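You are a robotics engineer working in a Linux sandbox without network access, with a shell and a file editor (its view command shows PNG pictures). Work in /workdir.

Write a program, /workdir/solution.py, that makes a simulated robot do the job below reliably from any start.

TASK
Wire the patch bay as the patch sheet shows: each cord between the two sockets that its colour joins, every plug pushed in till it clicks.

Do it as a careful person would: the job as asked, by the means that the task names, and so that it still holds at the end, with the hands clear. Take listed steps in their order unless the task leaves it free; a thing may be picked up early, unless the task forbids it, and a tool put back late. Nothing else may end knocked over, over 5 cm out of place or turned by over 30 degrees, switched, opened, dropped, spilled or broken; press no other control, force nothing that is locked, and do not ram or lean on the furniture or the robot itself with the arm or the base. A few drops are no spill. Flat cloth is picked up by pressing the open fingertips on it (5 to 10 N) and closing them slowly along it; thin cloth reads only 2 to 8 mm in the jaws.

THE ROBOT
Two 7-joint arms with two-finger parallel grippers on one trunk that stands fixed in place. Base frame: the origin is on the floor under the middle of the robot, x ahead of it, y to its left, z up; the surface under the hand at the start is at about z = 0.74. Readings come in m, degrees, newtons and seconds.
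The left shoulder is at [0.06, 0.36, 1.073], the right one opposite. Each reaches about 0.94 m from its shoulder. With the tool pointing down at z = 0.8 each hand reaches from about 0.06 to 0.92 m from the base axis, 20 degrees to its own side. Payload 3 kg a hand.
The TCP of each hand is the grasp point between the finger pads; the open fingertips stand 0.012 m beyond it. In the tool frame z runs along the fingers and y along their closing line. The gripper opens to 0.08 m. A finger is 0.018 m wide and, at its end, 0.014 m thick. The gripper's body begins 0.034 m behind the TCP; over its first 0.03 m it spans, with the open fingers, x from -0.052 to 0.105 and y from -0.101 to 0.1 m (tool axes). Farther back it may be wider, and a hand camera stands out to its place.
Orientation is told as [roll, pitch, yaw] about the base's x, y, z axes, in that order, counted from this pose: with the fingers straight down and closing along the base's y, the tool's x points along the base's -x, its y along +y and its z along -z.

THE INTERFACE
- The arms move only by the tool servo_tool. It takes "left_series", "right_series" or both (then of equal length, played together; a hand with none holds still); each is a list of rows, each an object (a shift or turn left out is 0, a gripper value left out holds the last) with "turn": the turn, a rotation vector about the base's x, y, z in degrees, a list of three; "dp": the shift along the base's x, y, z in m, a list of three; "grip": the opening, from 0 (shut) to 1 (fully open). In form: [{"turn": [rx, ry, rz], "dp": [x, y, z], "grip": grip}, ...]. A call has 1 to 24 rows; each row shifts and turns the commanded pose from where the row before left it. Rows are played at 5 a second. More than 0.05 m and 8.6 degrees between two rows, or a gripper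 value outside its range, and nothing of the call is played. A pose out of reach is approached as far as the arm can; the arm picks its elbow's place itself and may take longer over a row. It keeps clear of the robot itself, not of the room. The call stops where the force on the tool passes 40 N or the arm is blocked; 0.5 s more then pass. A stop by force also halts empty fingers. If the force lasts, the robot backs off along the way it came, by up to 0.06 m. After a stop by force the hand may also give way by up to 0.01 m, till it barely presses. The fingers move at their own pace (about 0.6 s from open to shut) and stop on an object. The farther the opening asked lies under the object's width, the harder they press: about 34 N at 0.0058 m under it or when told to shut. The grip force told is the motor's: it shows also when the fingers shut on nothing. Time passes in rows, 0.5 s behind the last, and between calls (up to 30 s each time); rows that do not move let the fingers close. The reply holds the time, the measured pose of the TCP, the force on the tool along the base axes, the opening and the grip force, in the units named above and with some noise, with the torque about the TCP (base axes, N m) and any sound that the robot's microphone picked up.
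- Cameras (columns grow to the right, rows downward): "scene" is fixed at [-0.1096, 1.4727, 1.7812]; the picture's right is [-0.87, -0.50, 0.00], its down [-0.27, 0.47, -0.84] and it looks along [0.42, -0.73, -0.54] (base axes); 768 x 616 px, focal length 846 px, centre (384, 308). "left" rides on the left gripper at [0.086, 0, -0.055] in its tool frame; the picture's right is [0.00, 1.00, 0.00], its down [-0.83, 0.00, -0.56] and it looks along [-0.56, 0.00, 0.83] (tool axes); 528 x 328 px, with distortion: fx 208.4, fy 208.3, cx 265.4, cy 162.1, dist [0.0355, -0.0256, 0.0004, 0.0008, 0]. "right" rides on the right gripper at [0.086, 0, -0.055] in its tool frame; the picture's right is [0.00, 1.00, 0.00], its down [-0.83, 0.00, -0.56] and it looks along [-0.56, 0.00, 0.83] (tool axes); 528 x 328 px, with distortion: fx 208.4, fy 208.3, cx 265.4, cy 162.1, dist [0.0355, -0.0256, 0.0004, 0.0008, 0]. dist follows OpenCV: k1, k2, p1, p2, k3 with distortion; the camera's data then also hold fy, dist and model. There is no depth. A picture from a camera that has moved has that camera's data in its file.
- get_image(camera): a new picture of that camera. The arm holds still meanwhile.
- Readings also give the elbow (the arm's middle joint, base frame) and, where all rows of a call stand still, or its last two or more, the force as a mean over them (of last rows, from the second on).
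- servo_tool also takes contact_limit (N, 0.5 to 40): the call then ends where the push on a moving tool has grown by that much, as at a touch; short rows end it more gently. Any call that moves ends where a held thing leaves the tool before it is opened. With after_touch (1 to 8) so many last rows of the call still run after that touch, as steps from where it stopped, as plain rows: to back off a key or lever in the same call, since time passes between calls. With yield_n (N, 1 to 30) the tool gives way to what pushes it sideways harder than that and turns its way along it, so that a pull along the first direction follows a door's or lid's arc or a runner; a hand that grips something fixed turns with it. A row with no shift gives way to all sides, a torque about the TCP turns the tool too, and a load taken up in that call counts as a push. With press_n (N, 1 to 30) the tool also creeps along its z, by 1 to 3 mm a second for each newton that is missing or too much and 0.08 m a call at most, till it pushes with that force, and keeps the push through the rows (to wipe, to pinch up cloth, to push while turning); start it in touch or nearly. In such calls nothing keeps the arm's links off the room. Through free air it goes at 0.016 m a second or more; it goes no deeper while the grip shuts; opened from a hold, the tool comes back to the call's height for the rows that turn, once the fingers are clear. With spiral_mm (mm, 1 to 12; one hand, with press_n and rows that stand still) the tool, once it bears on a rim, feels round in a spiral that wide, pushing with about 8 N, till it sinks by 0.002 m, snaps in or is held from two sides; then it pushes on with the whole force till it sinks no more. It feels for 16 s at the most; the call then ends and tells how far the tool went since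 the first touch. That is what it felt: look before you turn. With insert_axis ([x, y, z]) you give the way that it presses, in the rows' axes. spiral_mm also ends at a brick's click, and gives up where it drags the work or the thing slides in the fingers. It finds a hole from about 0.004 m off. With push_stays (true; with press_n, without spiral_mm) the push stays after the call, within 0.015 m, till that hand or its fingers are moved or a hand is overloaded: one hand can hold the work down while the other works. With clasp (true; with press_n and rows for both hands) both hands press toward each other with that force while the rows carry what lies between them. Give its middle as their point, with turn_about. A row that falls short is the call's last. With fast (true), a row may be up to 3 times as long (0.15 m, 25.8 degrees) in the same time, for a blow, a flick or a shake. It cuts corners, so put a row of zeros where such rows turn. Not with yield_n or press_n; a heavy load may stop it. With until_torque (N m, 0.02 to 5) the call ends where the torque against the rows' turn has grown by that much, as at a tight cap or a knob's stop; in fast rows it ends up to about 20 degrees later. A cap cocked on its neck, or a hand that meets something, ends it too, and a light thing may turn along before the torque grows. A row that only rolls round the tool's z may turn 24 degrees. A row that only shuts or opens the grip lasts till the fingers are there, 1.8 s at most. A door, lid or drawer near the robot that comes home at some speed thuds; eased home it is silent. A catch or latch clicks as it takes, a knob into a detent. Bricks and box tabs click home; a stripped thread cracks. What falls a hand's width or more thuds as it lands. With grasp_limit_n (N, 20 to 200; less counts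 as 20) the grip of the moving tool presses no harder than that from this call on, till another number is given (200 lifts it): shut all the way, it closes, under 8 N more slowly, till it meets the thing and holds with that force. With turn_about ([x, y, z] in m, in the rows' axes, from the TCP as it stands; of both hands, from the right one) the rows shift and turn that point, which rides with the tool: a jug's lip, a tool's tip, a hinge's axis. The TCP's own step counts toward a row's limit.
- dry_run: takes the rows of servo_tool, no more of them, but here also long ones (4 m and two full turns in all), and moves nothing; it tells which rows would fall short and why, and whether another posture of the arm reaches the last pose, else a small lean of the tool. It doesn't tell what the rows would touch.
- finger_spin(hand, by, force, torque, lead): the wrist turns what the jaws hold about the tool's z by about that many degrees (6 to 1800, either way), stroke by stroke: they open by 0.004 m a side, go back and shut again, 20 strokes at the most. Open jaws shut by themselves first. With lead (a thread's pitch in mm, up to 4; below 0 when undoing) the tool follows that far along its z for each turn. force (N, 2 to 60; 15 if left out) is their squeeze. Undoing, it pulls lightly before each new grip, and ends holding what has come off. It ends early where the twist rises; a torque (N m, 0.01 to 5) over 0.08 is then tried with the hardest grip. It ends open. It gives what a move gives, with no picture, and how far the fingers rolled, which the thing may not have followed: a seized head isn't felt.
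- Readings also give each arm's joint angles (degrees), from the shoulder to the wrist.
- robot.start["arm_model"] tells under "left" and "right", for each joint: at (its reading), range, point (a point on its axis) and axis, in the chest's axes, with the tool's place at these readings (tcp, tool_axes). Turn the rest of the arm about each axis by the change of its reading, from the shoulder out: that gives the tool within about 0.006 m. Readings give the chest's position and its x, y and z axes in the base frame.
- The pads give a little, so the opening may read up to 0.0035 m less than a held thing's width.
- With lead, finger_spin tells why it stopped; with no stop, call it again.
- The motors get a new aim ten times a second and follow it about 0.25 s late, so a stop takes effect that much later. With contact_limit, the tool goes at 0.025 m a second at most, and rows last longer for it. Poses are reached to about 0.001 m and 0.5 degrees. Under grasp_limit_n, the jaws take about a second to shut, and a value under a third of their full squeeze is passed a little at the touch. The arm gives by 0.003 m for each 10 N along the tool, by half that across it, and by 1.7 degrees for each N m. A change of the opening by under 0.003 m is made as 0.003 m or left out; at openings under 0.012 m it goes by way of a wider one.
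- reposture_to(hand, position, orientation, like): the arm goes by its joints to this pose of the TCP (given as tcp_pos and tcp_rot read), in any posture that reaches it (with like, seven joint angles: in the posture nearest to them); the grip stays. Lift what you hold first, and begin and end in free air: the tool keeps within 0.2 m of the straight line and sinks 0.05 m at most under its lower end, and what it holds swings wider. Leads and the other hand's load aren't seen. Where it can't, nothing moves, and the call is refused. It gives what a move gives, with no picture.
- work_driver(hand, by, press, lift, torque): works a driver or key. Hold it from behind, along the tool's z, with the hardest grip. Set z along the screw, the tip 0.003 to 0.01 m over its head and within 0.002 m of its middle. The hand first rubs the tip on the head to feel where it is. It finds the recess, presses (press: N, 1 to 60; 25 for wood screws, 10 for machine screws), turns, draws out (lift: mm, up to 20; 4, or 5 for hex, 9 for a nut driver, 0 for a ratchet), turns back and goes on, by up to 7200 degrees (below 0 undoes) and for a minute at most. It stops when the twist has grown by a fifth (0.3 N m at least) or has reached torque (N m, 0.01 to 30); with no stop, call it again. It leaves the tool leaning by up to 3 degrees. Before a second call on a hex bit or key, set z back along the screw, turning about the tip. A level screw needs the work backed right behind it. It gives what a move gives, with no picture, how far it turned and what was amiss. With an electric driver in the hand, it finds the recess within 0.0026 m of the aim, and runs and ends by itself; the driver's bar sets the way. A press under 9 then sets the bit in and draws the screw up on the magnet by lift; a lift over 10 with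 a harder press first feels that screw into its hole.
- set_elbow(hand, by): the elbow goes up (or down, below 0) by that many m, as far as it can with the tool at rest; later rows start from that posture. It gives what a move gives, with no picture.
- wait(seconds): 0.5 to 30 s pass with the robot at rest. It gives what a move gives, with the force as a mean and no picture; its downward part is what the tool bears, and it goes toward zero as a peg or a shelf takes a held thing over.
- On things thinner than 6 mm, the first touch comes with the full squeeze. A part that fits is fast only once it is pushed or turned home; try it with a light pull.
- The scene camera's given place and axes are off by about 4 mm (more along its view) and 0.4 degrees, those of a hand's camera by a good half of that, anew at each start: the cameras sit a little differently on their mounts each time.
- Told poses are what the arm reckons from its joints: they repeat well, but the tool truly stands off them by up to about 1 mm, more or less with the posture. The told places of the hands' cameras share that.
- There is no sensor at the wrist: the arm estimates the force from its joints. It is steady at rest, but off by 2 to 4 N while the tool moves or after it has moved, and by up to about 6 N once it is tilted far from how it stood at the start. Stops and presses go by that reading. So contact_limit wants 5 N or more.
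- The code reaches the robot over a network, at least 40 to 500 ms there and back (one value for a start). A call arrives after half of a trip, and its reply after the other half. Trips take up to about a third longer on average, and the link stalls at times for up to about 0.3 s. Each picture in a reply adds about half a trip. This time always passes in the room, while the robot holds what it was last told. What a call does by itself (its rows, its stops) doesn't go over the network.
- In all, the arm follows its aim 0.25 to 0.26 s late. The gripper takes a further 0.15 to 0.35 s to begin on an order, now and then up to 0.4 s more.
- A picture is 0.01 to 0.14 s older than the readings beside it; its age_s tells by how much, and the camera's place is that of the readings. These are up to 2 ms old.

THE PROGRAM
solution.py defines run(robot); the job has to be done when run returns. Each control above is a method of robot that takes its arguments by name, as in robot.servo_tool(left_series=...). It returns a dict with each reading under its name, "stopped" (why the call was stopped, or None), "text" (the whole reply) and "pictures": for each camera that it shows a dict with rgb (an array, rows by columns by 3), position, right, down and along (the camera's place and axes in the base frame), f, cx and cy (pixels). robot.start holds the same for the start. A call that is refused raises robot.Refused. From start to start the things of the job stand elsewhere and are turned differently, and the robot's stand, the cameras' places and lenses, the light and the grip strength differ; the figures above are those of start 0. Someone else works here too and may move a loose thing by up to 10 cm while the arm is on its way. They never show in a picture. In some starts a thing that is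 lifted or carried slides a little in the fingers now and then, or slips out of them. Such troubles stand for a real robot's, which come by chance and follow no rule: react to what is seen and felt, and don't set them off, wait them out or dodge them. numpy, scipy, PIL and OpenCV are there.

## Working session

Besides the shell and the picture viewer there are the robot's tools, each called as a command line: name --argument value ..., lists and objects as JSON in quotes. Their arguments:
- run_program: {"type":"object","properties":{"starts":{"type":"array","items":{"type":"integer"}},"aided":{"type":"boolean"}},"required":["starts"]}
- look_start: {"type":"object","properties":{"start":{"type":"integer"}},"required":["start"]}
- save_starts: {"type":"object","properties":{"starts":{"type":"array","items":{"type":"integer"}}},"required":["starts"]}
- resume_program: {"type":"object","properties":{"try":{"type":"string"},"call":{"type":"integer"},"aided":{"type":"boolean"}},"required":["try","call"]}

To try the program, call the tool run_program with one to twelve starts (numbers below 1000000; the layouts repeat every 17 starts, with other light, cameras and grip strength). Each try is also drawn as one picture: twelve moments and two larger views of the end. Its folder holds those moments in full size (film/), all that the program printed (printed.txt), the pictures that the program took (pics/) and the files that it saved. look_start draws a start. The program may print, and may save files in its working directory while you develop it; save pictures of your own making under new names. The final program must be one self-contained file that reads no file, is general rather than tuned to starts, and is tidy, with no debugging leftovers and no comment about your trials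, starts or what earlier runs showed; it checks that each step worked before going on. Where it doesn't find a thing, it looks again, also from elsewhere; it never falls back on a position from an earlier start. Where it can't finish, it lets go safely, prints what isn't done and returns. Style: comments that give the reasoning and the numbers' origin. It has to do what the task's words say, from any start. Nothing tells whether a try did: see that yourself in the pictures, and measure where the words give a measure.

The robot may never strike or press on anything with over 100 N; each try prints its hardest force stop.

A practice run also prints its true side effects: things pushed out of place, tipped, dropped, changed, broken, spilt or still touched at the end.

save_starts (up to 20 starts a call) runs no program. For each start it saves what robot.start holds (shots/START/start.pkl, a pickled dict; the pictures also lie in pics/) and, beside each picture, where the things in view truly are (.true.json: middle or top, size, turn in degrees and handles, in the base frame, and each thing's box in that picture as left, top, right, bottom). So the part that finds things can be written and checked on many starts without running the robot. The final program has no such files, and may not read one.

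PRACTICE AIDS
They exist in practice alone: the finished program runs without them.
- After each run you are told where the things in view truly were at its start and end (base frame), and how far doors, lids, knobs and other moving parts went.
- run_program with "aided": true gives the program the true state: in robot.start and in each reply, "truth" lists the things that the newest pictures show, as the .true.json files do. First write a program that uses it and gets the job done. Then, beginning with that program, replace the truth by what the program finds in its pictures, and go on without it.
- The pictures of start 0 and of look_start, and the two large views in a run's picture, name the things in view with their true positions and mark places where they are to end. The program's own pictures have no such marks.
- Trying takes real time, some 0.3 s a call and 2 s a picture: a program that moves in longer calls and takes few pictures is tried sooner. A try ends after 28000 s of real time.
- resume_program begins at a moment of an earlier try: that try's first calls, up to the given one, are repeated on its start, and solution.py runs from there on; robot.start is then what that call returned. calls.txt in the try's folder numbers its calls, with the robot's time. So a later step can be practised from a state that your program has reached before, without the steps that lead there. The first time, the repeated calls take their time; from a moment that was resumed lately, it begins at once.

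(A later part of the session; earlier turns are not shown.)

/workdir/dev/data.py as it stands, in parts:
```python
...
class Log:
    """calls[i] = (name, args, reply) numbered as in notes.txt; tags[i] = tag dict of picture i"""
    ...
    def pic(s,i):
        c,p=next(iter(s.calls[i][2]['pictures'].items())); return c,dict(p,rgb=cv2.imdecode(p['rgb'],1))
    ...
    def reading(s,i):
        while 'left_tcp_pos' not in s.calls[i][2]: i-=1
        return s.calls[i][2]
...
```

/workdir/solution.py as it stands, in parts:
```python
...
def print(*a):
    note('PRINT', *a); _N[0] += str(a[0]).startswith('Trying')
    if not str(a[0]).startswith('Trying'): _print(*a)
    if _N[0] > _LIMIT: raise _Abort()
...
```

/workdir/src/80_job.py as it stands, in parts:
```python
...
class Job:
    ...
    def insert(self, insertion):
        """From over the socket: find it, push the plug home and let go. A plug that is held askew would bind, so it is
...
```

```bash
cd /workdir; sed -n 260,500p src/80_job.py; cat dev/data.py
```

```text
        rig, (carrier,) = self.rig, self.holds
        hand = OTHER[self.clear_for(None, carrier)]
        self.hang(carrier)
        plug, cord = self.find_hanging(hand)
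        grasp = plan_hanging_grasp(self.bare_room(), hand, rig.arms[hand], plug, cord, self.goals[hand][0], self.slants[hand])
        if not grasp:
            raise Setback(f"the {self.colour} cord hangs in the hand's way")
        note("take", hand, grasp.pose[3:], slant_of(grasp.held), grasp.gap, grasp.cost)
        # The hand turns about where its camera can't meet the cord.
        aside = np.r_[self.station(hand) + [-0.02, 0.2 * SIDE[hand], 0.13], grasp.pose[3], 10, 0]
        rig.move(hand, np.r_[aside[:3], rig.pose(hand)[3], 0, 0], aside, within=0.02)
        rig.straighten(hand, 0.05)
        rig.move(hand, *rig.swerve(hand, grasp.start), step=0.035)
        self.ways_out = {hand: [grasp.start, aside]}
        rig.move(hand, grasp.pose, step=0.01, within=0.001)
        peek(rig, hand, "round", in_hand(rig.pose(hand), plug))
        self.grip(hand, grasp.held)
        self.ways_out, self.hangings = {}, 0

    def side_by_side(self, height):
        """The hands that hold the cord go in front of the bay, 0.25 m apart."""
        x, y, _ = self.bay.origin
        self.carry({hand: self.rig.swerve(hand, np.r_[x - 0.19, y / 2 + 0.125 * SIDE[hand], height, self.bearing(hand)])
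                    for hand in self.holds}, step=0.025, within=0.02)
        for hand in self.holds:
            self.rig.straighten(hand, 0.05)

    def bearing(self, hand):
        """Turned much as at its socket, and leaning just a little."""
        held = self.holds[hand]
        inward = 90 if slant_of(held) > 0 else 120 if self.goals[hand][0] == BACK else 0
        return np.array([leaning(hand, held, inward), -20 * np.sign(slant_of(held)), 0])

    def let_go(self, hand):
        """Lay the held plug on the table in front of the bay, and open."""
        rig = self.rig
        if not any(socket in self.seated for socket in self.goals.values()):
            self.side_by_side(0.93)
        pose = rig.pose(hand)
        pose[0] = min(pose[0], self.bay.origin[0] - 0.16)
        below = max(self.holds.pop(hand).at(TIP)[2], 0.017)
        rig.servo(hand, pose, np.r_[pose[:2], TABLE + below + 0.008, pose[3], 0, 0], step=0.015)
        rig.set_opening(hand, FULL_OPENING / 2)
        rig.park(hand)
        self.hangings = 0

    # -- Plugging in ----------------------------------------------------------

    def plan(self, hand, held):
        """How a hand gets a plug, held so, into its socket; None if it can't."""
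        socket = self.goals[hand]
        room = Room(self.bay, self.sheet, {s: colour for s, colour in self.seated.items() if s != socket})
        return plan_insertion(room, hand, self.rig.arms[hand], held, socket)

    def plug_in_first(self, insertion):
        """Both hands bring the cord over the arches of those that are in, and down on either side of them. The other
        hand keeps in front and to its own side, near enough for the 0.37 m of cord to stay slack."""
        hand, other = insertion.hand, OTHER[insertion.hand]
        way = [np.r_[insertion.way_in[:2], OVER_ARCHES, insertion.pose[3], self.bearing(hand)[1:]], insertion.way_in,
               shifted(insertion.pose, HOVER * UP)]
        escort = [np.r_[pose[:2] + [-0.19, 0.11 * SIDE[other]], z, self.bearing(other)]
                  for pose, z in zip(way, (OVER_ARCHES, 1.01, 0.96))]
        self.side_by_side(OVER_ARCHES)
        for leg, step in enumerate((0.03, 0.025, 0.015)):
            self.ways_out = {hand: way[:leg][::-1], other: escort[:leg][::-1]} if leg else {}
            self.carry({hand: [way[leg]], other: [escort[leg]]}, step=step)
        self.insert(insertion)

    def plug_in_second(self, insertion):
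        hand = insertion.hand
        self.rig.straighten(hand, 0.05)
        self.carry({hand: self.rig.swerve(hand, insertion.way_in)}, step=0.02)
        self.ways_out = {hand: [insertion.way_in]}
        self.carry({hand: [shifted(insertion.pose, HOVER * UP)]}, step=0.015)
        self.insert(insertion)

    def insert(self, insertion):
        """From over the socket: find it, push the plug home and let go. A plug that is held askew would bind, so it is
        taken anew if it was not quite where it should be, or if the first push fails."""
        hand = insertion.hand
        note("plan", self.colour, insertion.socket, hand, insertion.pose[3], slant_of(self.holds[hand]), insertion.regrip, insertion.cost)
        self.doubted.add(hand)
        peek(self.rig, hand, "hover", self.holds[hand])
        self.rig.heard("snap")
        askew = self.find_hole(insertion)
        for force, anew in ((26, askew or insertion.regrip), (30, True), (30, False)):
            if anew:
                self.take_again(insertion)
            self.press(hand, force)
            if self.rig.heard("snap"):
                self.seated[insertion.socket] = self.colour
                return self.release(hand)
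        raise Setback(f"the {self.colour} plug did not click")

    def find_hole(self, insertion):
        """Feel for the hole till the pin is well in; True if that took a search. The jaws centre a plug, so it is least
        sure along the lean. The spiral finds a hole from 0.004 m off."""
        rig, hand, seated = self.rig, insertion.hand, insertion.pose
        rim = seated[2] + PIN_LENGTH                  # the hand's height with the tip on the rim; more if felt so
        for offset in (0, 0.007, -0.007, 0.014, -0.014, 0.001):
            aim = shifted(seated, offset * lean_of(seated))
            way = [np.r_[rig.pose(hand)[:2], rim + 0.008, aim[3:]], np.r_[aim[:2], rim + 0.008, aim[3:]]]
            self.carry({hand: way}, step=0.008, within=0.0007)
            rig.servo(hand, shifted(aim, DETENT * UP), step=0.003, contact_limit=TOUCH)
            note("peck", offset, rig.pose(hand)[2] - seated[2], rig.reading[hand + "_wrist_force"])
            rim = max(rim, rig.pose(hand)[2])
            if rig.pose(hand)[2] < rim - 0.012:
                return offset != 0
            self.press(hand, 9)
            if rig.pose(hand)[2] < rim - 0.011:
                return True
        raise Setback(f"the {self.colour} plug did not find its socket")

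    def take_again(self, insertion):
        """With the pin in its socket: loosen the fingers, so that the plug stands true, and take it anew."""
        rig, hand = self.rig, insertion.hand
        held = self.holds.pop(hand)
        middle = rig.pose(hand)[:3] + tool_axes(rig.pose(hand)[3:]) @ held.middle
        mouth, held = self.bay.socket(insertion.socket), ideal_hold(self.colour, STEEP_SLANT)
        short = np.clip(middle[2] - mouth[2] - SHOULDER, DETENT - 0.004, DETENT + 0.002)
        rig.set_opening(hand, OPENINGS[1])
        rig.servo(hand, holding(held, mouth + (SHOULDER + short) * UP, insertion.pose[3]), step=0.01)
        self.grip(hand, held)
        self.doubted.add(hand)

    def press(self, hand, force):
        before = self.rig.pose(hand)
        reply = self.rig.call("servo_tool", **{hand + "_series": [{}] * 2}, press_n=force, spiral_mm=6, insert_axis=[0, 0, -1])
        note("press", force, reply["stopped"], self.rig.pose(hand) - before, reply.get("heard"))
        self.check_holds()

    def release(self, hand):
        """Open, back off along the fingers and on to the leaning side, clear of the cords before the hand rights itself."""
        rig, pose = self.rig, self.rig.pose(hand)
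        del self.holds[hand]
        self.ways_out = {}
        rig.set_opening(hand, OPENINGS[1])
        back = shifted(pose, -0.03 * tool_axes(pose[3:])[:, 2])
        rig.servo(hand, back, shifted(back, 0.09 * free_side(pose) + 0.055 * UP), step=0.015)
        rig.park(hand)

    def unplug(self, hand):
        """Pull a plug out again, to start over with its cord. The hand comes from above: with no cord of its own to push
        the arches aside, its camera would slip under them and hook them."""
        held = ideal_hold(self.colour, STEEP_SLANT)
        if not (insertion := self.plan(self.clear_for(None, hand), held)):
            raise Setback(f"there is no room to pull the {self.colour} plug out again")
        back = shifted(insertion.pose, -0.07 * tool_axes(insertion.pose[3:])[:, 2])
        self.rig.travel(hand, shifted(back, 0.08 * UP), opening=OPENINGS[1], step=0.035)
        self.ways_out = {hand: [back, shifted(back, 0.08 * UP)]}
        self.rig.move(hand, back, insertion.pose, step=0.01, within=0.001)
        self.grip(hand, held)
        self.ways_out = {}
        del self.seated[insertion.socket]
        self.carry({hand: [shifted(insertion.pose, HOVER * UP)]}, step=0.003)
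        self.rig.heard("pop")
        self.carry({hand: self.rig.swerve(hand, np.r_[insertion.pose[:2], OVER_ARCHES, self.bearing(hand)])}, step=0.02)

    # -- The whole job --------------------------------------------------------

    def undone(self):
        """The cords that are not wired yet, in working order."""
        return [cord for cord in working_order(self.wiring) if not all(socket in self.seated for socket in cord[1:])]

    def turn_to(self, colour, first, second):
        lead = "left" if first[1] < COLUMNS / 2 else "right"          # it leans out over its own end of the bay
        self.colour, self.goals = colour, {lead: first, OTHER[lead]: second}
        self.slants = {hand: {slant: plan.cost for slant in GOOD_SLANTS if (plan := self.plan(hand, ideal_hold(colour, slant)))}
                       for hand in SIDE}

    def advance(self):
        """One step towards wiring the cord in work."""
        plugged = [hand for hand, socket in self.goals.items() if socket in self.seated]
        plans = {hand: hand not in self.doubted and self.plan(hand, self.holds[hand]) for hand in self.goals if hand in self.holds}
        unfit = [hand for hand, plan in plans.items() if not plan]
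        if not plans:
            return self.unplug(*plugged) if plugged else self.pick()
        if len(plans) + len(plugged) == 1:
            return self.take_hanging() if self.hangings < 4 else self.let_go(*plans)
        if unfit:
            return self.let_go(unfit[0])
        return (self.plug_in_second if plugged else self.plug_in_first)(next(iter(plans.values())))

    def recover(self):
        """Back into free air, the empty hands out of the way."""
        rig, ways, self.ways_out = self.rig, self.ways_out, {}
        self.holds = {hand: held for hand, held in self.holds.items() if self.has_plug(hand)}
        for hand, way in ways.items():
            pose = rig.pose(hand)
            way.insert(0, np.r_[pose[:2], np.clip(way[0][2], pose[2], pose[2] + HOVER), pose[3:]])
            if hand not in self.holds:
                rig.set_opening(hand, max(rig.width(hand), OPENINGS[0]))
        if ways:
            rig.play(ways, step=0.012)
        for hand in SIDE.keys() - self.holds.keys():
            rig.park(hand)

    def wire(self):
        for _ in range(MOST_STEPS):
            try:
                if not self.holds:
                    scene(self.rig)
                    if "pop" in self.rig.sounds or not self.undone():
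                        self.examine()
                    if not self.undone():
                        return
                    self.turn_to(*self.undone()[0])
                    if not all(self.slants.values()):
                        return
                self.advance()
            except Setback as setback:
                print(f"Trying again: {setback}.")
                self.recover()

    def finish(self):
        for hand in list(self.holds):
            try:
                self.let_go(hand)
            except Setback:
                self.rig.set_opening(hand, FULL_OPENING)
        for hand in SIDE:
            self.rig.park(hand)


def run(robot):
    job = Job(robot)
    try:
        job.survey()
        job.wire()
    except Setback as setback:
        print(f"No cord is wired: {setback}.")
    job.finish()
    if job.wiring:
        left = ", ".join(colour for colour, _, _ in job.undone())
        print(f"Not wired: {left}." if left else "All cords are wired.")
import pickle,glob,os,sys
import numpy as np, cv2
np.set_printoptions(precision=4,suppress=True,linewidth=170)
def source(upto='99'):
    g={}
    exec(compile(''.join(open(f).read() for f in sorted(glob.glob('/workdir/src/*.py')) if os.path.basename(f)[:2]<=upto),'sol','exec'),g); return g
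from scipy.spatial.transform import Rotation
def survey(s,G):
    d=glob.glob(f'/workdir/runs/00[67]_start{s}')[0]; out=[]
    st=pickle.load(open(f'/workdir/shots/{s}/start.pkl','rb'))
    for f in sorted(glob.glob(d+'/shot*.pkl')):
        p=pickle.load(open(f,'rb')); h=p['cam']
        v0=G['View'](st['pictures'][h],h,st,np.zeros(6)); v=G['View'](p,h,st,np.zeros(6))
        T=v.axes.T@v0.axes@v0.tool; t=v.place+v.axes.T@v0.axes@(v0.tcp-v0.place)
        rd={h+'_tcp_pos':t,h+'_tcp_rot':Rotation.from_matrix(T@G['FINGERS_DOWN']).as_euler('xyz',degrees=True),h+'_gripper_width':0.08}
        v=G['View'](p,h,rd,np.zeros(6)); v.tag=p['tag']; v.truth=p['read']['truth']; out.append(v)
    return out
def save(name,rgb): cv2.imwrite('/workdir/v/'+name+'.png',np.clip(rgb,0,255).astype(np.uint8)[:,:,::-1])
def tile(ims,cols):
    ims=list(ims)
    while len(ims)%cols: ims.append(np.zeros_like(ims[0]))
    return np.vstack([np.hstack(ims[i:i+cols]) for i in range(0,len(ims),cols)])
class Log:
    """calls[i] = (name, args, reply) numbered as in notes.txt; tags[i] = tag dict of picture i"""
    def __init__(s,run):
        s.dir=glob.glob(f'/workdir/runs/{run}*')[0]; s.calls=[]; s.tags={}
        with open(s.dir+'/log.pkl','rb') as f:
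            while True:
                try: c=pickle.load(f)
                except Exception: break
                if c[0]=='tag': s.tags[len(s.calls)-1]=c[1]
                else: s.calls.append(c)
    def pic(s,i):
        c,p=next(iter(s.calls[i][2]['pictures'].items())); return c,dict(p,rgb=cv2.imdecode(p['rgb'],1))
    def pics(s,a=1,b=10**6): return [i for i in range(max(a,1),min(b+1,len(s.calls))) if s.calls[i][0]=='get_image']
    def reading(s,i):
        while 'left_tcp_pos' not in s.calls[i][2]: i-=1
        return s.calls[i][2]
    def view(s,i,G,mounts=None):
        c,p=s.pic(i); return G['View'](p,c,s.reading(i),mounts[c] if mounts else np.zeros(6))
    def job(s,G):
        """replay the survey"""
        class Fake:
            start=s.calls[0][2]; Refused=KeyError; n=0
            def __getattr__(f,name):
                def call(**k):
                    f.n+=1; nm,a,r=s.calls[f.n]
                    assert nm==name,(f.n,nm,name)
                    return dict(r,pictures={c:dict(p,rgb=cv2.imdecode(p['rgb'],1)) for c,p in r['pictures'].items()})
                return call
            def tag(f,*a): pass
        j=G['Job'](Fake()); j.survey(); return j
```

```bash
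cd /workdir; cat dev/lv.py dev/a3.py dev/a4.py; grep -h "plan\|hover\|peck\|press\|taken" runs/017_start21/notes.txt | cut -c1-200 | head -120
```

```text
# lv.py run i,j,k|a-b cols [scale]
from data import *
L=Log(sys.argv[1]); idx=[]
for t in sys.argv[2].split(','):
    idx+=L.pics(*map(int,t.split('-'))) if '-' in t else [min(L.pics(),key=lambda i:abs(i-int(t)+0.1))]
k=float(sys.argv[4]) if len(sys.argv)>4 else 1; ims=[]
for i in idx:
    c,p=L.pic(i); im=p['rgb']
    if c=='scene':
        q=(np.array([float(os.environ.get("X",0.62)),L.reading(i)['left_tcp_pos'][1]*0+float(os.environ.get('Y',0)),float(os.environ.get("Z",0.85))])-p['position']); u=p['cx']+p['f']*q@p['right']/(q@p['along']); v=p['cy']+p['f']*q@p['down']/(q@p['along'])
        z=p['f']/(q@p['along'])*0.75/528
        im=cv2.warpAffine(im,np.array([[z,0,u-264*z],[0,z,v-164*z]]),(528,328),flags=cv2.WARP_INVERSE_MAP|cv2.INTER_CUBIC)
    im=np.clip(im*(135/np.percentile(im,60)),0,255).astype(np.uint8) if np.percentile(im,60)<110 and np.percentile(im,60)>60 else im
    im=cv2.resize(im,None,fx=k,fy=k,interpolation=cv2.INTER_CUBIC if k>1 else cv2.INTER_AREA)
    cv2.putText(im,f"{i} {c} {L.tags.get(i,{}).get('tag','')}",(5,18),0,0.6,(255,255,0),2); ims.append(im)
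save('m',tile(ims,int(sys.argv[3])))
from data import *
import re
# all insertions
ok=0; rows=[]
for run in sys.argv[1:]:
    N=open(glob.glob(f'runs/{run}*')[0]+'/notes.txt').read().split('\n')
    for j,l in enumerate(N):
        w=l.split()
        if len(w)>3 and w[2]=='plan':
            s=f"{run[-2:]} {w[0]} {w[3][:3]} {w[6][0]}{'bf'[int(w[4][1])]} {float(w[8]):.0f}{'r' if w[9]=='True' else ''}"; ev=[]
            for x in N[j+1:]:
                v=x.split()
                if len(v)<3 or v[2] in('plan','pick','hanging','examine','real'): break
                num=lambda:np.array(re.search(r'\[(.*?)\]',x)[1].split(),float)
                if v[2]=='true': ev.append(('H' if v[3]=='hover' else 'T')+'%d,%d,%d/%s'%(*np.round(num()),v[-2]))
                elif v[2]=='peck': ev.append('k%.0f'%(float(v[4])*1e3))
                elif v[2]=='press': ev.append('P%s:%.0f'%(v[3],num()[2]*1e3)+('!' if 'snap' in x else '')+('(slid)' if 'slid' in x else '(drag)' if 'drag' in x else '(left)' if 'left the' in x else ''))
                elif v[2]=='grip' and not .0115<float(v[3])<.0145: ev.append('g%.1f'%(float(v[3])*1e3))
                elif v[2]=='PRINT': ev.append('FAIL '+' '.join(v[5:])[:30]); break
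                elif v[2]=='stop/sound' and 'changed' not in x and 'left the tool' not in x: ev.append('<'+v[-1]+'>')
            e=' '.join(ev)
            if re.fullmatch(r'(H\S+ )?k\d+ P26:\S+!( FAIL.*wired.*)?',e): ok+=1; rows.append(e)
            else: print(s,e)
print('plain',ok,' '.join(sorted(re.search(r'k(\d+)',e)[1] for e in rows)))
from data import *
import re
G=source(); globals().update({k:v for k,v in G.items() if not k.startswith('__')})
# in-hand error history of a plug up to its hover: run:index ...
cache={}
for arg in sys.argv[1:]:
    run,i=arg.split(':'); i=int(i); L=cache.setdefault(run,None) or Log('017_start'+run); cache={run:L}
    j=min(k for k,t in L.tags.items() if k>=i and t['tag']=='hover'); tag=L.tags[j]; hand=L.pic(j)[0]
    a=max(k for k,t in L.tags.items() if k<j and t['tag']=='taken' and L.pic(k)[0]==hand)
    held=Plug(tag['colour'],tag['middle'],tag['pin']); A=np.c_[held.pin,[0,1,0],np.cross([0,1,0],held.pin)]; out=[]; last=None
    for k in range(a,j+1):
        n,args,r=L.calls[k]; tcp,T=tool_pose(L.reading(k),hand); mine=tcp+T@held.at(.008)
        ts=[t for t in r.get('truth',[]) if t['name']==held.colour+' cord plug' and np.linalg.norm(mine-t['centre'])<.025]
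        if ts:
            e=(ts[0]['centre']-mine)@T@A*1e3; d=ts[0].get('tilt',0)-angle_between(T@held.pin,-UP)
            if last is None or np.abs(e-last).max()>.6 or k==j: out.append('#%d z%.2f p%.0f (%.1f %.1f %.1f|%+.0f)'%(k,tcp[2],as_pose(hand,tcp,T)[4],*e,d)); last=e
    print(arg,hand[0],held.colour,round(slant_of(held)),*out)
#39 t72   true taken [-1.0 0.2000 0.1000] 90 90
#56 t108   true taken [-0.6000 -0.3000 0.5000] 11 10
#60 t119 plan green (0, 3) left 67.5 -66 True 2.13
#61 t119   true hover [0.3000 -0.3000 1.5] 2 0
#64 t123 peck 0 0.0123 (0.6, 2.9, 9.3)
#68 t129   true taken [-1.2 0.1000 -0.8000] 1 0
#69 t138 press 26 stopped in row 2 (left hand): it sank and bears again, or is held from two sides; the commanded pose is now the measured one [0.0013 -0.0001 -0.0121 0.5000 1.5 1.4] snap
#75 t151 plan green (1, 5) right 165 -73.9 False 1.48
#76 t151   true hover [-0.7000 0.6000 -0.5000] 3 0
#79 t156 peck 0 0.011 (0.6, -1.7, 7.3)
#80 t167 press 26 stopped in row 2 (right hand): it sank and bears again, or is held from two sides; the commanded pose is now the measured one [0.0005 0.0004 -0.0173 4.1 4.5 3.7] snap
#97 t201   true taken [-2.1 -0.3000 0.1000] 90 90
#115 t240   true taken [-0.8000 0.1000 0.6000] 11 8
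#119 t252 plan blue (0, 4) right -60 -66 True 2.16
#120 t252   true hover [-0.6000 -0.5000 0.1000] 2 0
#123 t256 peck 0 0.0112 (0.5, -2.3, 3.7)
#127 t261   true taken [-0.3000 -0.5000 0.8000] 1 0
#128 t270 press 26 stopped in row 2 (right hand): it sank and bears again, or is held from two sides; the commanded pose is now the measured one [-0.0003 -0.0010 -0.0030 0.7000 1.3 0.8000] None
#132 t274   true taken [-0.4000 -0.5000 -0.8000] 1 0
#133 t282 press 30 stopped in row 2 (right hand): it sank and bears again, or is held from two sides; the commanded pose is now the measured one [-0.0001 -0.0015 -0.0011 0.8000 0.9000 1.0] None
#134 t290 press 30 stopped in row 2 (right hand): it sank and bears again, or is held from two sides; the commanded pose is now the measured one [0.0008 0.0013 -0.0097 -1.7 1.5 -3.2] snap
#140 t304 plan blue (1, 1) left -165 -73.8 False 1.59
#141 t304   true hover [-1.6 -0.7000 -1.6] 6 0
#144 t308 peck 0 0.0267 (1.3, 2.6, -0.6)
#145 t326 press 9 None [0.0005 -0.0012 -0.0078 -1.4 -0.7000 -1.3] None
#149 t332 peck 0.007 0.019 (1.4, 3.5, 1.2)
#150 t349 press 9 stopped in row 2 (left hand): it sank and bears again, or is held from two sides; the commanded pose is now the measured one [-0.0052 -0.0052 -0.0255 -0.2000 -4.5 -1.4] None
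#163 t377   true taken [0.3000 -0.4000 -0.1000] 0 0
#181 t415   true taken [2.8 0.3000 -0.7000] 22 22
#186 t429 plan blue (0, 4) right -52.5 -46 False 0.869
#187 t429   true hover [0.3000 0.1000 0.1000] 0 0
#191 t434 peck 0 0.0122 (-2.3, -0.5, 7)
#192 t443 press 26 stopped in row 2 (right hand): it sank and bears again, or is held from two sides; the commanded pose is now the measured one [0.0003 -0.0022 -0.0025 1.3 0.9000 1.8] None
#196 t447   true taken [0.0000 -1.0 -0.5000] 1 0
#197 t456 press 30 stopped in row 2 (right hand): it sank and bears again, or is held from two sides; the commanded pose is now the measured one [-0.0006 -0.0015 -0.0063 0.9000 0.8000 0.9000] None
#198 t462 press 30 stopped in row 2 (right hand): it sank and bears again, or is held from two sides; the commanded pose is now the measured one [0.0006 0.0002 -0.0047 1.0 0.6000 -0.2000] snap
#204 t476 plan blue (1, 1) left -158 -58 False 1.43
#205 t476   true hover [2.7 -0.0000 -0.5000] 1 0
#209 t481 peck 0 0.0132 (-0.5, 3.7, 7.5)
#210 t490 press 26 stopped in row 2 (left hand): it sank and bears again, or is held from two sides; the commanded pose is now the measured one [0.0005 0.0000 -0.0115 1.6 1.3 1.4] snap
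#226 t519   true taken [0.1000 0.1000 -0.0000] 90 90
#244 t560   true taken [-0.9000 0.3000 0.2000] 1 2
#264 t602   true taken [-1.8 0.3000 0.7000] 6 5
#268 t614 plan white (0, 5) right -67.5 -66 True 2.07
#269 t614   true hover [-1.5 0.2000 -0.0000] 1 0
#272 t619 peck 0 0.0111 (-2, 1.4, 4)
#276 t624   true taken [-0.3000 -0.2000 -0.1000] 1 0
#277 t632 press 26 stopped in row 2 (right hand): it sank and bears again, or is held from two sides; the commanded pose is now the measured one [0.0006 -0.0018 -0.0028 0.8000 0.9000 -0.0000] None
#281 t636   true taken [-1.3 0.6000 -1.0] 1 0
#282 t644 press 30 stopped in row 2 (right hand): it sank and bears again, or is held from two sides; the commanded pose is now the measured one [0.0001 -0.0011 -0.0050 1.7 0.9000 1.6] None
#283 t653 press 30 stopped in row 2 (right hand): it sank and bears again, or is held from two sides; the commanded pose is now the measured one [0.0006 0.0005 -0.0057 0.1000 0.0000 -0.6000] snap
#289 t668 plan white (1, 7) left -165 -74.2 False 1.07
#290 t668   true hover [0.3000 -0.1000 -2.0] 4 0
#295 t673 peck 0 0.0287 (0.4, 4.2, -0.2)
#296 t690 press 9 stopped in row 2 (left hand): it sank and bears again, or is held from two sides; the commanded pose is now the measured one [0.0001 -0.0074 -0.0069 0.3000 0.2000 -0.3000] None
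#298 t693 peck 0.007 0.0216 (1.4, 3.6, 1)
#299 t711 press 9 stopped in row 2 (left hand): it sank and bears again, or is held from two sides; the commanded pose is now the measured one [-0.0083 -0.0027 -0.0103 2.4 -0.5000 1.9] None
#313 t740   true taken [-0.0000 -0.8000 -0.8000] 1 0
#361 t854   true taken [-1.9 -0.4000 -1.4] 16 16
#365 t865 plan white (0, 5) right -67.5 -46 False 0.297
#366 t865   true hover [0.1000 -0.3000 -0.6000] 0 0
#371 t871 peck 0 0.0118 (-2.2, 0.6, 5.9)
#372 t875 press 26 stopped in row 2 (right hand): it sank and bears again, or is held from two sides; the commanded pose is now the measured one [-0.0005 -0.0006 -0.0123 1.3 0.1000 1.7] snap
#379 t892 plan white (1, 7) left -165 -58 False 0.899
#380 t892   true hover [-2.1 -0.4000 -2.4] 1 0
#385 t898 peck 0 0.0127 (1.8, 2.8, -1.7)
#386 t909 press 26 stopped in row 2 (left hand): it sank and bears again, or is held from two sides; the commanded pose is now the measured one [0.0032 -0.0002 -0.0155 -1.5 1.0 -2.2] snap
#423 t989 plan yellow (0, 1) left 67.5 -66 True 2.1
#429 t996 peck 0 0.011 (1.3, 0.5, 6.6)
#434 t1010 press 26 stopped in row 2 (left hand): it sank and bears again, or is held from two sides; the commanded pose is now the measured one [0.0021 0.0009 -0.0127 1.5 1.8 1.7] snap
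#440 t1025 plan yellow (1, 0) right 158 -66.2 False 1.16
#444 t1029 peck 0 0.0116 (-1.2, -3.4, 6.2)
#445 t1037 press 26 stopped in row 2 (right hand): it sank and bears again, or is held from two sides; the commanded pose is now the measured one [-0.0016 -0.0014 -0.0130 -4.3 2.5 -6.6] snap
#462 t1069   true taken [-1.7 -0.4000 -1.0] 90 90
#481 t1110   true taken [-1.4 0.3000 -1.4] 3 3
#499 t1149   true taken [-1.4 0.2000 0.4000] 14 13
#503 t1160 plan red (0, 0) left 67.5 -58 False 0.307
#504 t1160   true hover [-1.6 0.7000 0.4000] 1 0
#509 t1166 peck 0 0.0113 (1.7, 1.5, 6.2)
#510 t1170 press 26 stopped in row 2 (left hand): it sank and bears again, or is held from two sides; the commanded pose is now the measured one [0.0011 0.0002 -0.0137 1.9 1.1 3.0] snap
#517 t1186 plan red (1, 2) right 188 -74 False 1.97
#518 t1186   true hover [-2.1 -0.2000 -1.2] 0 0
#523 t1192 peck 0 0.012 (0.3, 1.6, 5)
#524 t1202 press 26 stopped in row 2 (right hand): it sank and bears again, or is held from two sides; the commanded pose is now the measured one [0.0009 0.0007 -0.0145 1.7 0.1000 1.8] snap
#540 t1234   true taken [0.7000 0.0000 0.1000] 90 90
#559 t1274   true taken [-0.8000 -0.4000 -0.1000] 1 1
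#584 t1326   true taken [-1.3 -0.4000 -0.3000] 15 15
#588 t1338 plan orange (0, 7) right -67.5 -58 False 0.307
#589 t1338   true hover [-0.6000 -0.4000 -1.5] 3 0
#593 t1343 peck 0 0.0277 (-1.4, -0.2, 1.9)
#594 t1360 press 9 None [0.0081 0.0021 -0.0054 -1.5 0.2000 -2.0] None
#597 t1366 peck 0.007 0.0223 (-1.5, 1.5, 3.1)
#598 t1383 press 9 None [0.0043 0.0044 -0.0087 1.2 0.4000 -0.1000] None
#652 t1509   true taken [-0.3000 -0.0000 -1.3] 12 12
#657 t1522 plan orange (0, 7) right -67.5 -58 False 0.307
#658 t1522   true hover [-0.9000 0.2000 -1.8] 4 0
#661 t1526 peck 0 0.0279 (-0.8, 0.1, -0.8)
#662 t1544 press 9 None [0.0013 -0.0034 -0.0047 -0.1000 -0.5000 -0.3000] None
#665 t1548 peck 0.007 0.023 (-0.1, 2.2, -0.1)
#666 t1566 press 9 None [-0.0045 0.0049 -0.0059 -0.3000 -0.2000 -1.2] None
```

```bash
cd /workdir; python dev/lv.py 017_start21 61,76,120,141,187,205,290,380,589 3 1
```

```text
(no output)
```

View /workdir/v/m.png

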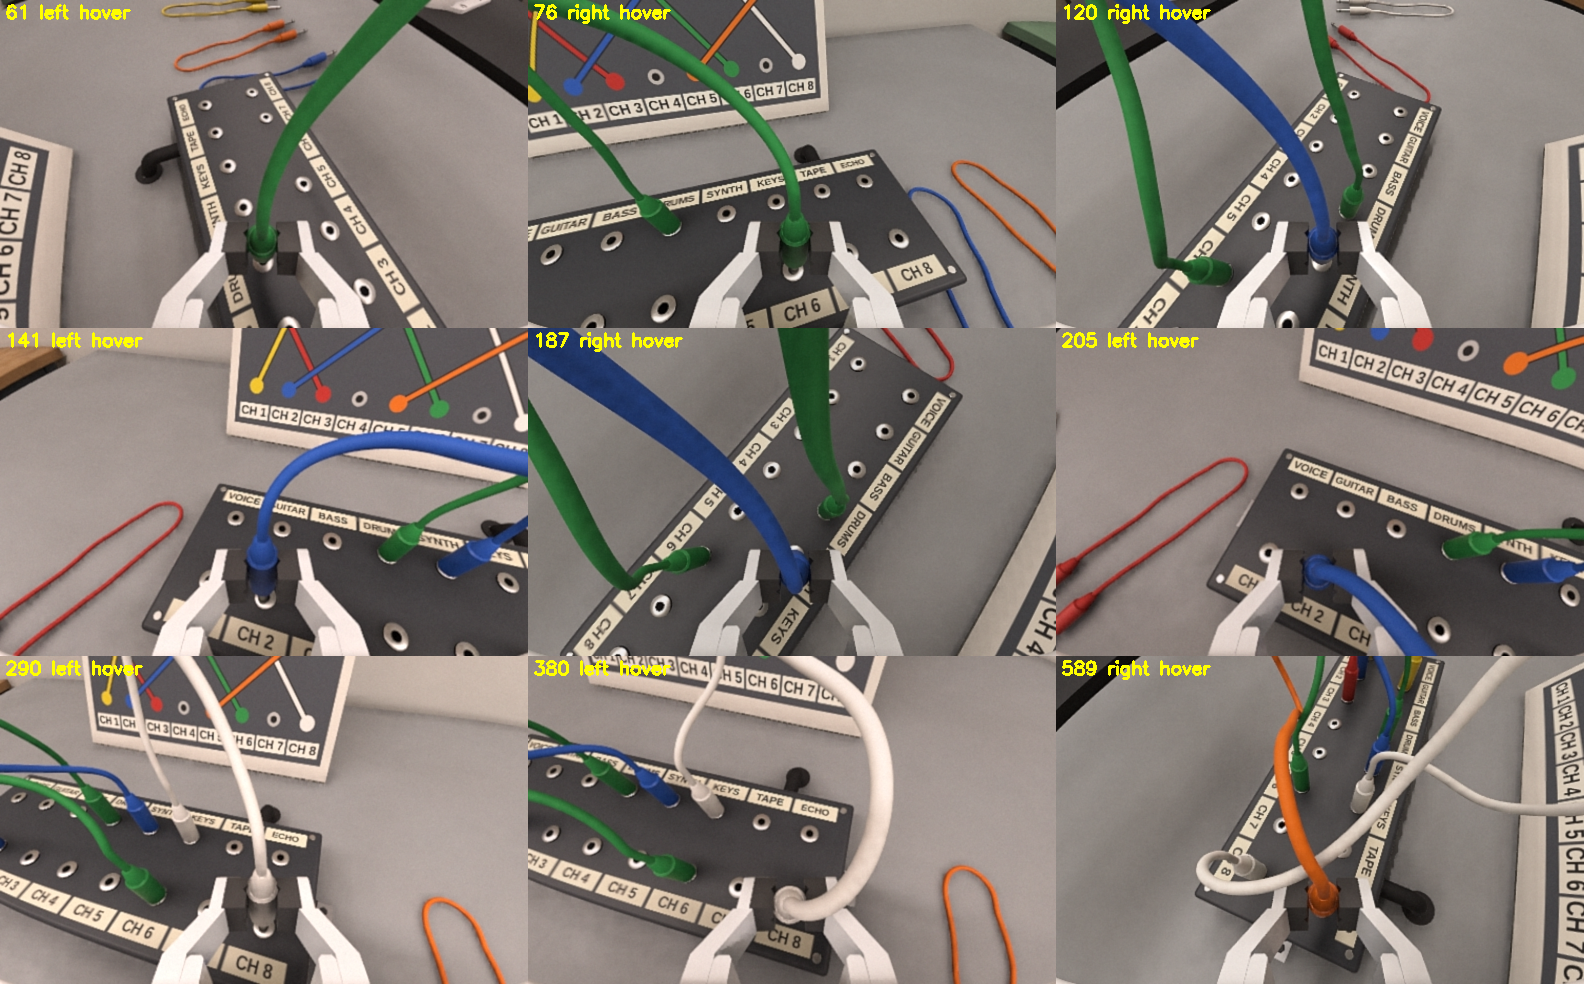

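```bash
cd /workdir; grep -l grasp_limit -r old dev runs/*/solution.py runs/*/*.py 2>/dev/null | head; ls runs | tr '\n' ' '; ls old; cat > dev/b1.py <<'E'
from data import *
for s in range(17,29):
    L=Log(f'017_start{s}'); f={'left':[],'right':[]}; w={'left':[],'right':[]}
    for i,t in L.tags.items():
        if t['tag']=='hover':
            h=L.pic(i)[0]; r=L.reading(i); f[h].append(r[h+'_finger_force']); w[h].append(r[h+'_gripper_width'])
    print(s,{h:(np.round(np.mean(f[h]),1),np.round(np.array(w[h])*1e3,1)) for h in f if f[h]})
E
python dev/b1.py
```

```text
002_start16 003_start16 004_start16 005_start1 006_start0 006_start1 006_start2 006_start3 006_start4 006_start5 006_start6 006_start7 006_start8 007_start10 007_start11 007_start12 007_start13 007_start14 007_start15 007_start16 007_start9 008_start3 009_start11 009_start16 009_start5 010_start5 011_start5 012_start0 012_start13 012_start3 012_start5 012_start7 012_start9 013_start0 013_start11 013_start13 013_start3 014_start0 014_start11 014_start13 014_start3 015_start0 016_start0 016_start11 016_start13 016_start3 017_start17 017_start18 017_start19 017_start20 017_start21 017_start22 017_start23 017_start24 017_start25 017_start26 017_start27 017_start28 src_009
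src_012
src_014
src_016
src_017
17 {'left': (np.float64(31.2), array([13.3, 12.9, 12.9, 13.3, 13.3, 13.3])), 'right': (np.float64(30.9), array([12.9, 13.3, 12.9, 12.9, 12.9, 12.9]))}
18 {'left': (np.float64(22.0), array([13.3, 13.7, 13.3, 13.3, 13.3, 13.3, 13.3])), 'right': (np.float64(22.0), array([13.3, 13.3, 13.3, 13.3, 13.3, 13.3, 13.3]))}
19 {'left': (np.float64(40.0), array([13. , 13. , 13. , 13. , 13.2])), 'right': (np.float64(40.2), array([13. , 13. , 13. , 13.2, 13. ]))}
20 {}
21 {'left': (np.float64(24.0), array([13.3, 13.1, 13.3, 13.3, 13.4, 13.3, 13.3])), 'right': (np.float64(23.9), array([13.3, 13.3, 13.3, 13.4, 13.5, 13.3, 13.3, 13.3, 13.3]))}
22 {'left': (np.float64(43.0), array([12.8, 13. , 12.5, 13. , 13. , 12.8])), 'right': (np.float64(43.0), array([13. , 12.8, 13. , 12.8, 13. , 12.8]))}
23 {'left': (np.float64(29.9), array([13.3, 13. , 13.3, 13.3, 13. , 13. , 13. , 13. , 13.3, 13.3])), 'right': (np.float64(30.0), array([13.3, 13. , 13.3, 13. , 13.3, 13.3, 13.3, 13. , 13. , 13. , 13. ]))}
24 {'left': (np.float64(30.2), array([13.])), 'right': (np.float64(31.4), array([13.2]))}
25 {'left': (np.float64(43.8), array([13.2, 12.9, 12.9, 12.9, 12.9])), 'right': (np.float64(43.9), array([13.2, 13.2, 12.9, 12.9, 13.2]))}
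26 {'left': (np.float64(30.1), array([13.3, 13.3, 12.9])), 'right': (np.float64(29.9), array([13.3, 13.3, 13.1]))}
27 {'left': (np.float64(29.1), array([13.3, 13. , 13. , 13.3, 13.3, 13.3, 13. ])), 'right': (np.float64(29.1), array([13.3, 13.3, 13. , 13.3, 13. , 13.3, 13. , 13.3]))}
28 {'left': (np.float64(40.9), array([13. , 13.3, 12.9, 13.2, 13. , 12.9, 13.2, 12.9])), 'right': (np.float64(41.0), array([12.9, 12.7, 13.2, 13.2, 13. , 13.2, 13. , 13. ]))}
```

```bash
cd /workdir; python dev/a3.py $(for s in $(seq 17 28); do echo 017_start$s; done) | cut -c1-220
```

```text
17 #84 gre lb -66r H-1,0,0/2 k11 T-1,0,-1/0 P26:-13!
17 #99 gre rf -74 H-3,1,-1/1 k26 P9:-11 T-8,0,1/2 P26:-20!
17 #254 blu lf -74 H0,-1,1/1 k12 P26:-2 T-4,0,1/1 P30:-11!
17 #306 whi rb -66r H1,1,1/1 k12 T-1,0,1/1 P26:-12!
18 #61 gre lb -66r H-1,0,-1/2 k11 T-1,-1,-1/1 P26:-13!
18 #142 blu rb -66r H1,0,-1/1 k12 T0,0,4/1 P26:-2 T-2,0,0/0 P30:-11! <None> <pop> <thud>
18 #245 gre lb -46 H-1,0,1/1 k11 P26:-3 T-5,0,-3/1 P30:-11!
18 #307 whi rb -66r H-4,0,-1/1 k11 T-4,0,-1/0 P26:-16!
18 #498 ora lf -74 H-1,0,1/0 k11 P26:-3 T-6,-1,0/1 P30:-11!
19 #62 gre lb -66r H-1,0,-1/1 k12 T-1,0,0/1 P26:-13!
19 #122 blu rb -66r H1,0,0/1 k12 T-1,0,-1/1 P26:-12!
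19 #137 blu lf -74 H-2,0,0/1 k27 P9:-4 k23 P9:-2 k22 P9:-6 g0.0 T12,-2,-16/80 FAIL the left hand missed the blue 
19 #244 whi rb -66r H-2,0,0/1 k12 T-4,0,2/2 P26:-14!
19 #304 yel lb -66r k25 P9:-18 P26:-11!
21 #60 gre lb -66r H0,0,2/2 k12 T-1,0,-1/1 P26:-12!
21 #119 blu rb -66r H-1,0,0/2 k11 T0,0,1/1 P26:-3 T0,0,-1/1 P30:-1 P30:-10!
21 #140 blu lf -74 H-2,-1,-2/6 k27 P9:-8 k19 P9:-26 g7.9 FAIL the left hand missed the blue 
21 #186 blu rb -46 H0,0,0/0 k12 P26:-2 T0,-1,0/1 P30:-6 P30:-5!
21 #268 whi rb -66r H-2,0,0/1 k11 T0,0,0/1 P26:-3 T-1,1,-1/1 P30:-5 P30:-6!
21 #289 whi lf -74 H0,0,-2/4 k29 P9:-7 k22 P9:-10 g0.0 FAIL the left hand missed the white
21 #588 ora rb -58 H-1,0,-2/3 k28 P9:-5 k22 P9:-9 g0.0 FAIL the right hand missed the oran
21 #657 ora rb -58 H-1,0,-2/4 k28 P9:-5 k23 P9:-6 g0.0 FAIL the right hand missed the oran
22 #63 gre lb -66r H-1,-1,0/1 k12 T0,0,1/0 P26:-13!
22 #81 gre rf -74 H-2,0,-1/0 k25 P9:-16 T-1,0,-2/1 P26:-0 T-2,0,-1/1 P30:-11!
22 #135 blu rb -66r H-4,0,4/1 k24 P9:-19 T-5,0,1/1 P26:-11!
22 #194 whi rb -58 H-2,0,1/1 k23 P9:-15 T-2,-1,0/1 P26:-11!
22 #210 whi lf -66 H3,0,-1/2 k14 P26:-2 T2,1,-2/0 P30:-10!
22 #261 yel lb -58r k24 P9:-9 P26:-20!
22 #348 red rf -74 H-2,0,-1/1 k25 P9:-17 T-2,0,-1/0 P26:-11!
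22 #412 ora rb -66 H0,0,0/0 k27 P9:-17 T0,0,0/1 P26:-2 T0,0,0/1 P30:-10!
22 #434 ora lf -74 H-1,1,0/0 k26 P9:-17 T-1,1,0/0 P26:-11!
23 #62 gre lb -66r H-4,0,0/2 k11 T-3,0,1/2 P26:-15!
23 #146 blu rb -66r H2,0,0/5 k30 P9:-5 k25 P9:-9 g15.5 T-14,1,1/11 FAIL the right hand missed the blue
23 #210 blu rb -66r H0,0,1/2 k12 T-2,1,-1/1 P26:-12!
23 #226 blu lf -74 H-2,0,-2/2 k27 P9:-6 k21 P9:-8 g0.0 T14,-4,-15/90 FAIL the left hand missed the blue 
23 #283 blu lf -66 H1,0,-11/6 k27 P9:-4 k23 P9:-28 g0.0 FAIL the left hand missed the blue 
23 #341 blu lf -58 H0,0,-2/1 k28 P9:-5 k23 P9:-4 k19 P9:-15 g0.0 FAIL the left hand missed the blue 
23 #449 whi rb -66r H-1,0,0/1 k11 T-2,0,1/1 P26:-14!
23 #509 yel lb -66r k11 P26:-3 P30:-11!
23 #575 red lb -66 H0,0,-2/5 k29 P9:-11 T-7,1,0/2 P26:-20!
23 #651 ora lf -74 H-2,0,0/0 k11 P26:-4 T-1,0,0/1 P30:-1 P30:-6 FAIL the orange plug did not click.
23 #716 ora rb -46 H1,0,2/0 k12 P26:-2 T-3,0,2/1 P30:-11!
24 #152 gre lb -58 H0,-1,1/1 k26 P9:-15 T-1,0,0/1 P26:-4 T-1,-1,0/1 P30:-8!
25 #113 gre lb -66r H-1,0,1/1 k11 T-3,0,1/1 P26:-7 T0,0,0/1 P30:-6!
25 #292 blu rb -66r H0,0,-4/3 k18 P9:-6 T-1,0,-2/3 P26:-0 T0,0,-2/1 P30:-12!
25 #313 blu lf -66 H-2,0,0/1 k15 P26:-7 T-6,0,4/2 P30:-11!
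25 #364 whi rb -66r H-2,0,-1/1 k11 T-3,0,0/1 P26:-14!
25 #490 red lb -66 H-2,0,0/2 k25 P9:-6 k24 P9:-0 k27 P9:-19 T-1,0,1/0 P26:-11!
25 #515 red rf -58 H-4,0,-1/0 k30 P9:-8 k25 P9:-4 k25 P9:-9 <None> g14.7 T-7,-1,4/1 P26:-24! FAIL the red plug slipped out of th
26 #166 blu lf -58 H0,0,0/3 k28 P9:-11 T-7,0,0/2 P26:-21!
26 #212 whi rb -66r H-2,-1,2/1 k12 T-3,1,-1/1 P26:-14!
26 #229 whi lf -74 H1,0,-2/5 k30 P9:-5 k25 P9:-6 g0.0 T12,-13,-8/79 FAIL the left hand missed the white
27 #60 gre lb -66r H0,0,3/6 k29 P9:-3 k26 P9:-8 T-8,0,2/2 P26:-21!
27 #179 blu lf -74 H-1,0,-3/9 k23 P9:-7 g0.0 FAIL the left hand missed the blue 
27 #222 blu rb -46 H4,0,1/4 k20 P9:-6 T1,0,0/1 P26:-2 T0,0,0/1 P30:-10!
27 #314 whi rb -66r H-2,0,1/2 k12 T-2,0,1/2 P26:-14!
27 #329 whi lf -58 H-6,0,-4/4 k23 P9:-5 g0.0 T10,-12,-7/81 FAIL the left hand missed the white
27 #374 whi rb -46 H5,0,-8/15 k30 P9:-9 k19 P9:-33 g0.0 T8,0,-17/80 FAIL the right hand missed the whit
27 #413 whi rb -58 H0,0,1/2 k28 P9:-18 T0,-1,0/1 P26:-2 T-1,-1,0/1 P30:-11!
27 #435 whi lf -58 H-2,0,-3/1 k26 P9:-18 T-3,0,0/1 P26:-11!
27 #547 red lb -66 H-1,0,-1/2 k28 P9:-18 T-1,0,2/1 P26:-13!
27 #565 red rf -74 H-1,1,-1/0 k12 P26:-10 g15.1 T4,0,-1/1 P30:14 FAIL the red plug slipped out of th
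28 #65 gre lb -58r H0,1,-1/1 k11 T0,0,1/0 P26:-12!
28 #80 gre rf -74 H0,0,-1/0 k12 P26:-2 T-1,0,0/0 P30:-10!
28 #131 blu rb -58r H0,0,0/0 k17 T-4,-1,-1/2 P26:-17!
28 #269 yel rf -74 k29 P9:-5 k24 P9:-1 k26 P9:-6 k21 P9:-2 k21 P9:-5 g0.0 FAIL the right hand missed the yell
28 #385 yel lb -58r k28 P9:-11 P26:-20!
28 #404 yel rf -58 H1,-1,-4/4 k30 P9:-13 P26:-6 P30:-10!
28 #483 red rf -74 H0,0,-1/1 k11 P26:-2 T-1,0,0/1 P30:-1 P30:-2 FAIL the red plug did not click.
28 #531 red lb -46 H1,0,-1/1 k12 P26:-2 T2,1,0/1 P30:-10!
plain 64 10 10 10 10 10 10 11 11 11 11 11 11 11 11 11 11 11 11 11 11 11 11 11 11 11 11 11 11 11 11 11 11 11 12 12 12 12 12 12 12 12 12 12 12 12 12 12 12 12 12 12 12 12 12 12 12 12 13 13 13 13 13 13 14
```

```bash
cd /workdir; sed -n 55,72p runs/017_start21/calls.txt | cut -c1-200; python - <<'E'
import sys; sys.path.insert(0,'dev')
from data import *
L=Log('017_start21')
for i in range(57,70):
    n,a,r=L.calls[i]; print(i,n,{k:(len(v) if k.endswith('series') else v) for k,v in a.items()},r.get('time'),r.get('left_tcp_pos'),r.get('left_tcp_rot'),r.get('right_tcp_pos'),r.get('right_tcp_rot'), list(r.get('pictures',{})))
print(L.calls[60][2]['truth'])
print(L.calls[60][2].keys())
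E
```

```text
55 108.0 s servo_tool
56 108.3 s get_image
57 112.2 s servo_tool
58 114.5 s servo_tool
59 117.2 s servo_tool
60 118.9 s servo_tool
61 119.2 s get_image
62 119.5 s get_image
63 120.8 s servo_tool
64 123.4 s servo_tool
65 125.4 s servo_tool
66 127.5 s servo_tool
67 128.9 s servo_tool
68 129.1 s get_image
69 137.9 s servo_tool
70 139.3 s servo_tool
71 142.2 s servo_tool
72 143.9 s servo_tool
57 servo_tool {'right_series': 14, 'left_series': 14} 112.2 [0.4195, 0.1259, 1.07] [0.1, 19.8, 60.1] [0.4191, -0.1248, 1.07] [0.3, 20.2, -179.6] []
58 servo_tool {'left_series': 8, 'right_series': 8} 114.5 [0.6397, 0.0641, 1.0704] [-0.1, 20.0, 67.5] [0.4499, -0.0448, 1.0697] [-0.1, 20.2, 179.7] []
59 servo_tool {'left_series': 9, 'right_series': 9} 117.2 [0.6397, 0.0654, 0.8547] [0.3, 66.0, 67.8] [0.4498, -0.045, 1.0106] [-0.2, 19.8, 179.6] []
60 servo_tool {'left_series': 5, 'right_series': 5} 118.9 [0.6399, 0.0252, 0.8543] [0.3, 66.0, 67.8] [0.4489, -0.0846, 0.9604] [0.2, 19.7, -179.8] []
61 get_image {'camera': 'left'} None None None None None ['left']
62 get_image {'camera': 'scene'} None None None None None ['scene']
63 servo_tool {'left_series': 2} 120.8 [0.64, 0.0251, 0.8518] [0.4, 66.0, 67.9] [0.4491, -0.0842, 0.9603] [0.2, 19.7, -179.8] []
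64 servo_tool {'left_series': 9, 'contact_limit': 10} 123.4 [0.6398, 0.0261, 0.8273] [-1.2, 65.8, 66.5] [0.449, -0.0842, 0.9603] [0.2, 19.7, -179.8] []
65 servo_tool {'left_series': 1} 125.4 [0.6398, 0.0261, 0.8273] [-1.2, 65.8, 66.4] [0.4491, -0.0842, 0.9602] [0.2, 19.7, -179.9] []
66 servo_tool {'left_series': 7} 127.5 [0.6395, 0.0248, 0.8248] [0.0, 46.3, 67.7] [0.4492, -0.0841, 0.9602] [0.2, 19.7, -179.9] []
67 servo_tool {'left_series': 1} 128.9 [0.6393, 0.025, 0.8248] [0.0, 46.2, 67.7] [0.4491, -0.0842, 0.9602] [0.2, 19.7, -179.8] []
68 get_image {'camera': 'left'} None None None None None ['left']
69 servo_tool {'left_series': 2, 'press_n': 26, 'spiral_mm': 6, 'insert_axis': [0, 0, -1]} 137.9 [0.6406, 0.0249, 0.8127] [1.4, 47.7, 68.2] [0.4491, -0.0843, 0.9603] [0.2, 19.7, -179.9] []
[{'name': 'green patch cord', 'centre': [0.558, 0.002, 0.966], 'corners': [[0.638, 0.022, 0.873], [0.556, 0.059, 0.997], [0.467, -0.085, 0.963], [0.467, -0.085, 0.963]], 'top_z': 1.005}, {'name': 'green cord plug', 'centre': [0.638, 0.021, 0.835], 'size': [0.014, 0.014, 0.073], 'yaw': -157.0, 'tilt': 2, 'foot_top_z': [0.798, 0.871]}, {'name': 'green cord plug', 'centre': [0.439, -0.085, 0.944], 'size': [0.014, 0.014, 0.073], 'yaw': -1.0, 'tilt': 56, 'foot_top_z': [0.918, 0.971]}, {'name': 'red patch cord', 'centre': [0.582, 0.274, 0.743], 'corners': [[0.661, 0.252, 0.742], [0.504, 0.329, 0.747], [0.488, 0.29, 0.747], [0.65, 0.228, 0.742]], 'top_z': 0.747}, {'name': 'red cord plug', 'centre': [0.457, 0.303, 0.747], 'size': [0.014, 0.014, 0.073], 'yaw': -113.0, 'tilt': 90, 'foot_top_z': [0.74, 0.754]}, {'name': 'red cord plug', 'centre': [0.474, 0.342, 0.747], 'size': [0.014, 0.014, 0.073], 'yaw': 68.0, 'tilt': 90, 'foot_top_z': [0.74, 0.754]}, {'name': 'white patch cord', 'centre': [0.557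, 0.501, 0.743], 'corners': [[0.632, 0.525, 0.742], [0.621, 0.552, 0.742], [0.466, 0.476, 0.747], [0.485, 0.439, 0.747]], 'top_z': 0.747}, {'name': 'white cord plug', 'centre': [0.456, 0.423, 0.747], 'size': [0.014, 0.014, 0.073], 'yaw': 119.0, 'tilt': 90, 'foot_top_z': [0.74, 0.754]}, {'name': 'white cord plug', 'centre': [0.436, 0.46, 0.747], 'size': [0.014, 0.014, 0.073], 'yaw': -63.0, 'tilt': 90, 'foot_top_z': [0.74, 0.754]}, {'name': 'blue patch cord', 'centre': [0.551, -0.217, 0.743], 'corners': [[0.635, -0.222, 0.742], [0.457, -0.184, 0.747], [0.465, -0.225, 0.747], [0.622, -0.25, 0.742]], 'top_z': 0.747}, {'name': 'blue cord plug', 'centre': [0.432, -0.232, 0.747], 'size': [0.014, 0.014, 0.073], 'yaw': -79.0, 'tilt': 90, 'foot_top_z': [0.74, 0.754]}, {'name': 'blue cord plug', 'centre': [0.424, -0.191, 0.747], 'size': [0.014, 0.014, 0.073], 'yaw': 101.0, 'tilt': 90, 'foot_top_z': [0.74, 0.755]}, {'name': 'orange patch cord', 'centre': [0.573, -0.319, 0.743], 'corners': [[0.653, -0.323, 0.742], [0.651, -0.294, 0.742], [0.479, -0.309, 0.747], [0.484, -0.351, 0.747]], 'top_z': 0.747}, {'name': 'orange cord plug', 'centre': [0.451, -0.355, 0.747], 'size': [0.014, 0.014, 0.073], 'yaw': -83.0, 'tilt': 90, 'foot_top_z': [0.74, 0.754]}, {'name': 'orange cord plug', 'centre': [0.446, -0.313, 0.747], 'size': [0.014, 0.014, 0.073], 'yaw': 98.0, 'tilt': 90, 'foot_top_z': [0.74, 0.754]}, {'name': 'yellow patch cord', 'centre': [0.568, -0.485, 0.743], 'corners': [[0.648, -0.493, 0.742], [0.485, -0.438, 0.747], [0.473, -0.479, 0.747], [0.639, -0.521, 0.742]], 'top_z': 0.747}]
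dict_keys(['stopped', 'time', 'left_tcp_pos', 'left_tcp_rot', 'left_wrist_force', 'left_moment', 'left_gripper_width', 'left_finger_force', 'left_joint angles', 'left_elbow', 'right_tcp_pos', 'right_tcp_rot', 'right_wrist_force', 'right_moment', 'right_gripper_width', 'right_finger_force', 'right_joint angles', 'right_elbow', "left joints allow a turn about the tool's z of", "right joints allow a turn about the tool's z of", 'chest position', 'chest axes', 'truth', 'pictures'])
```

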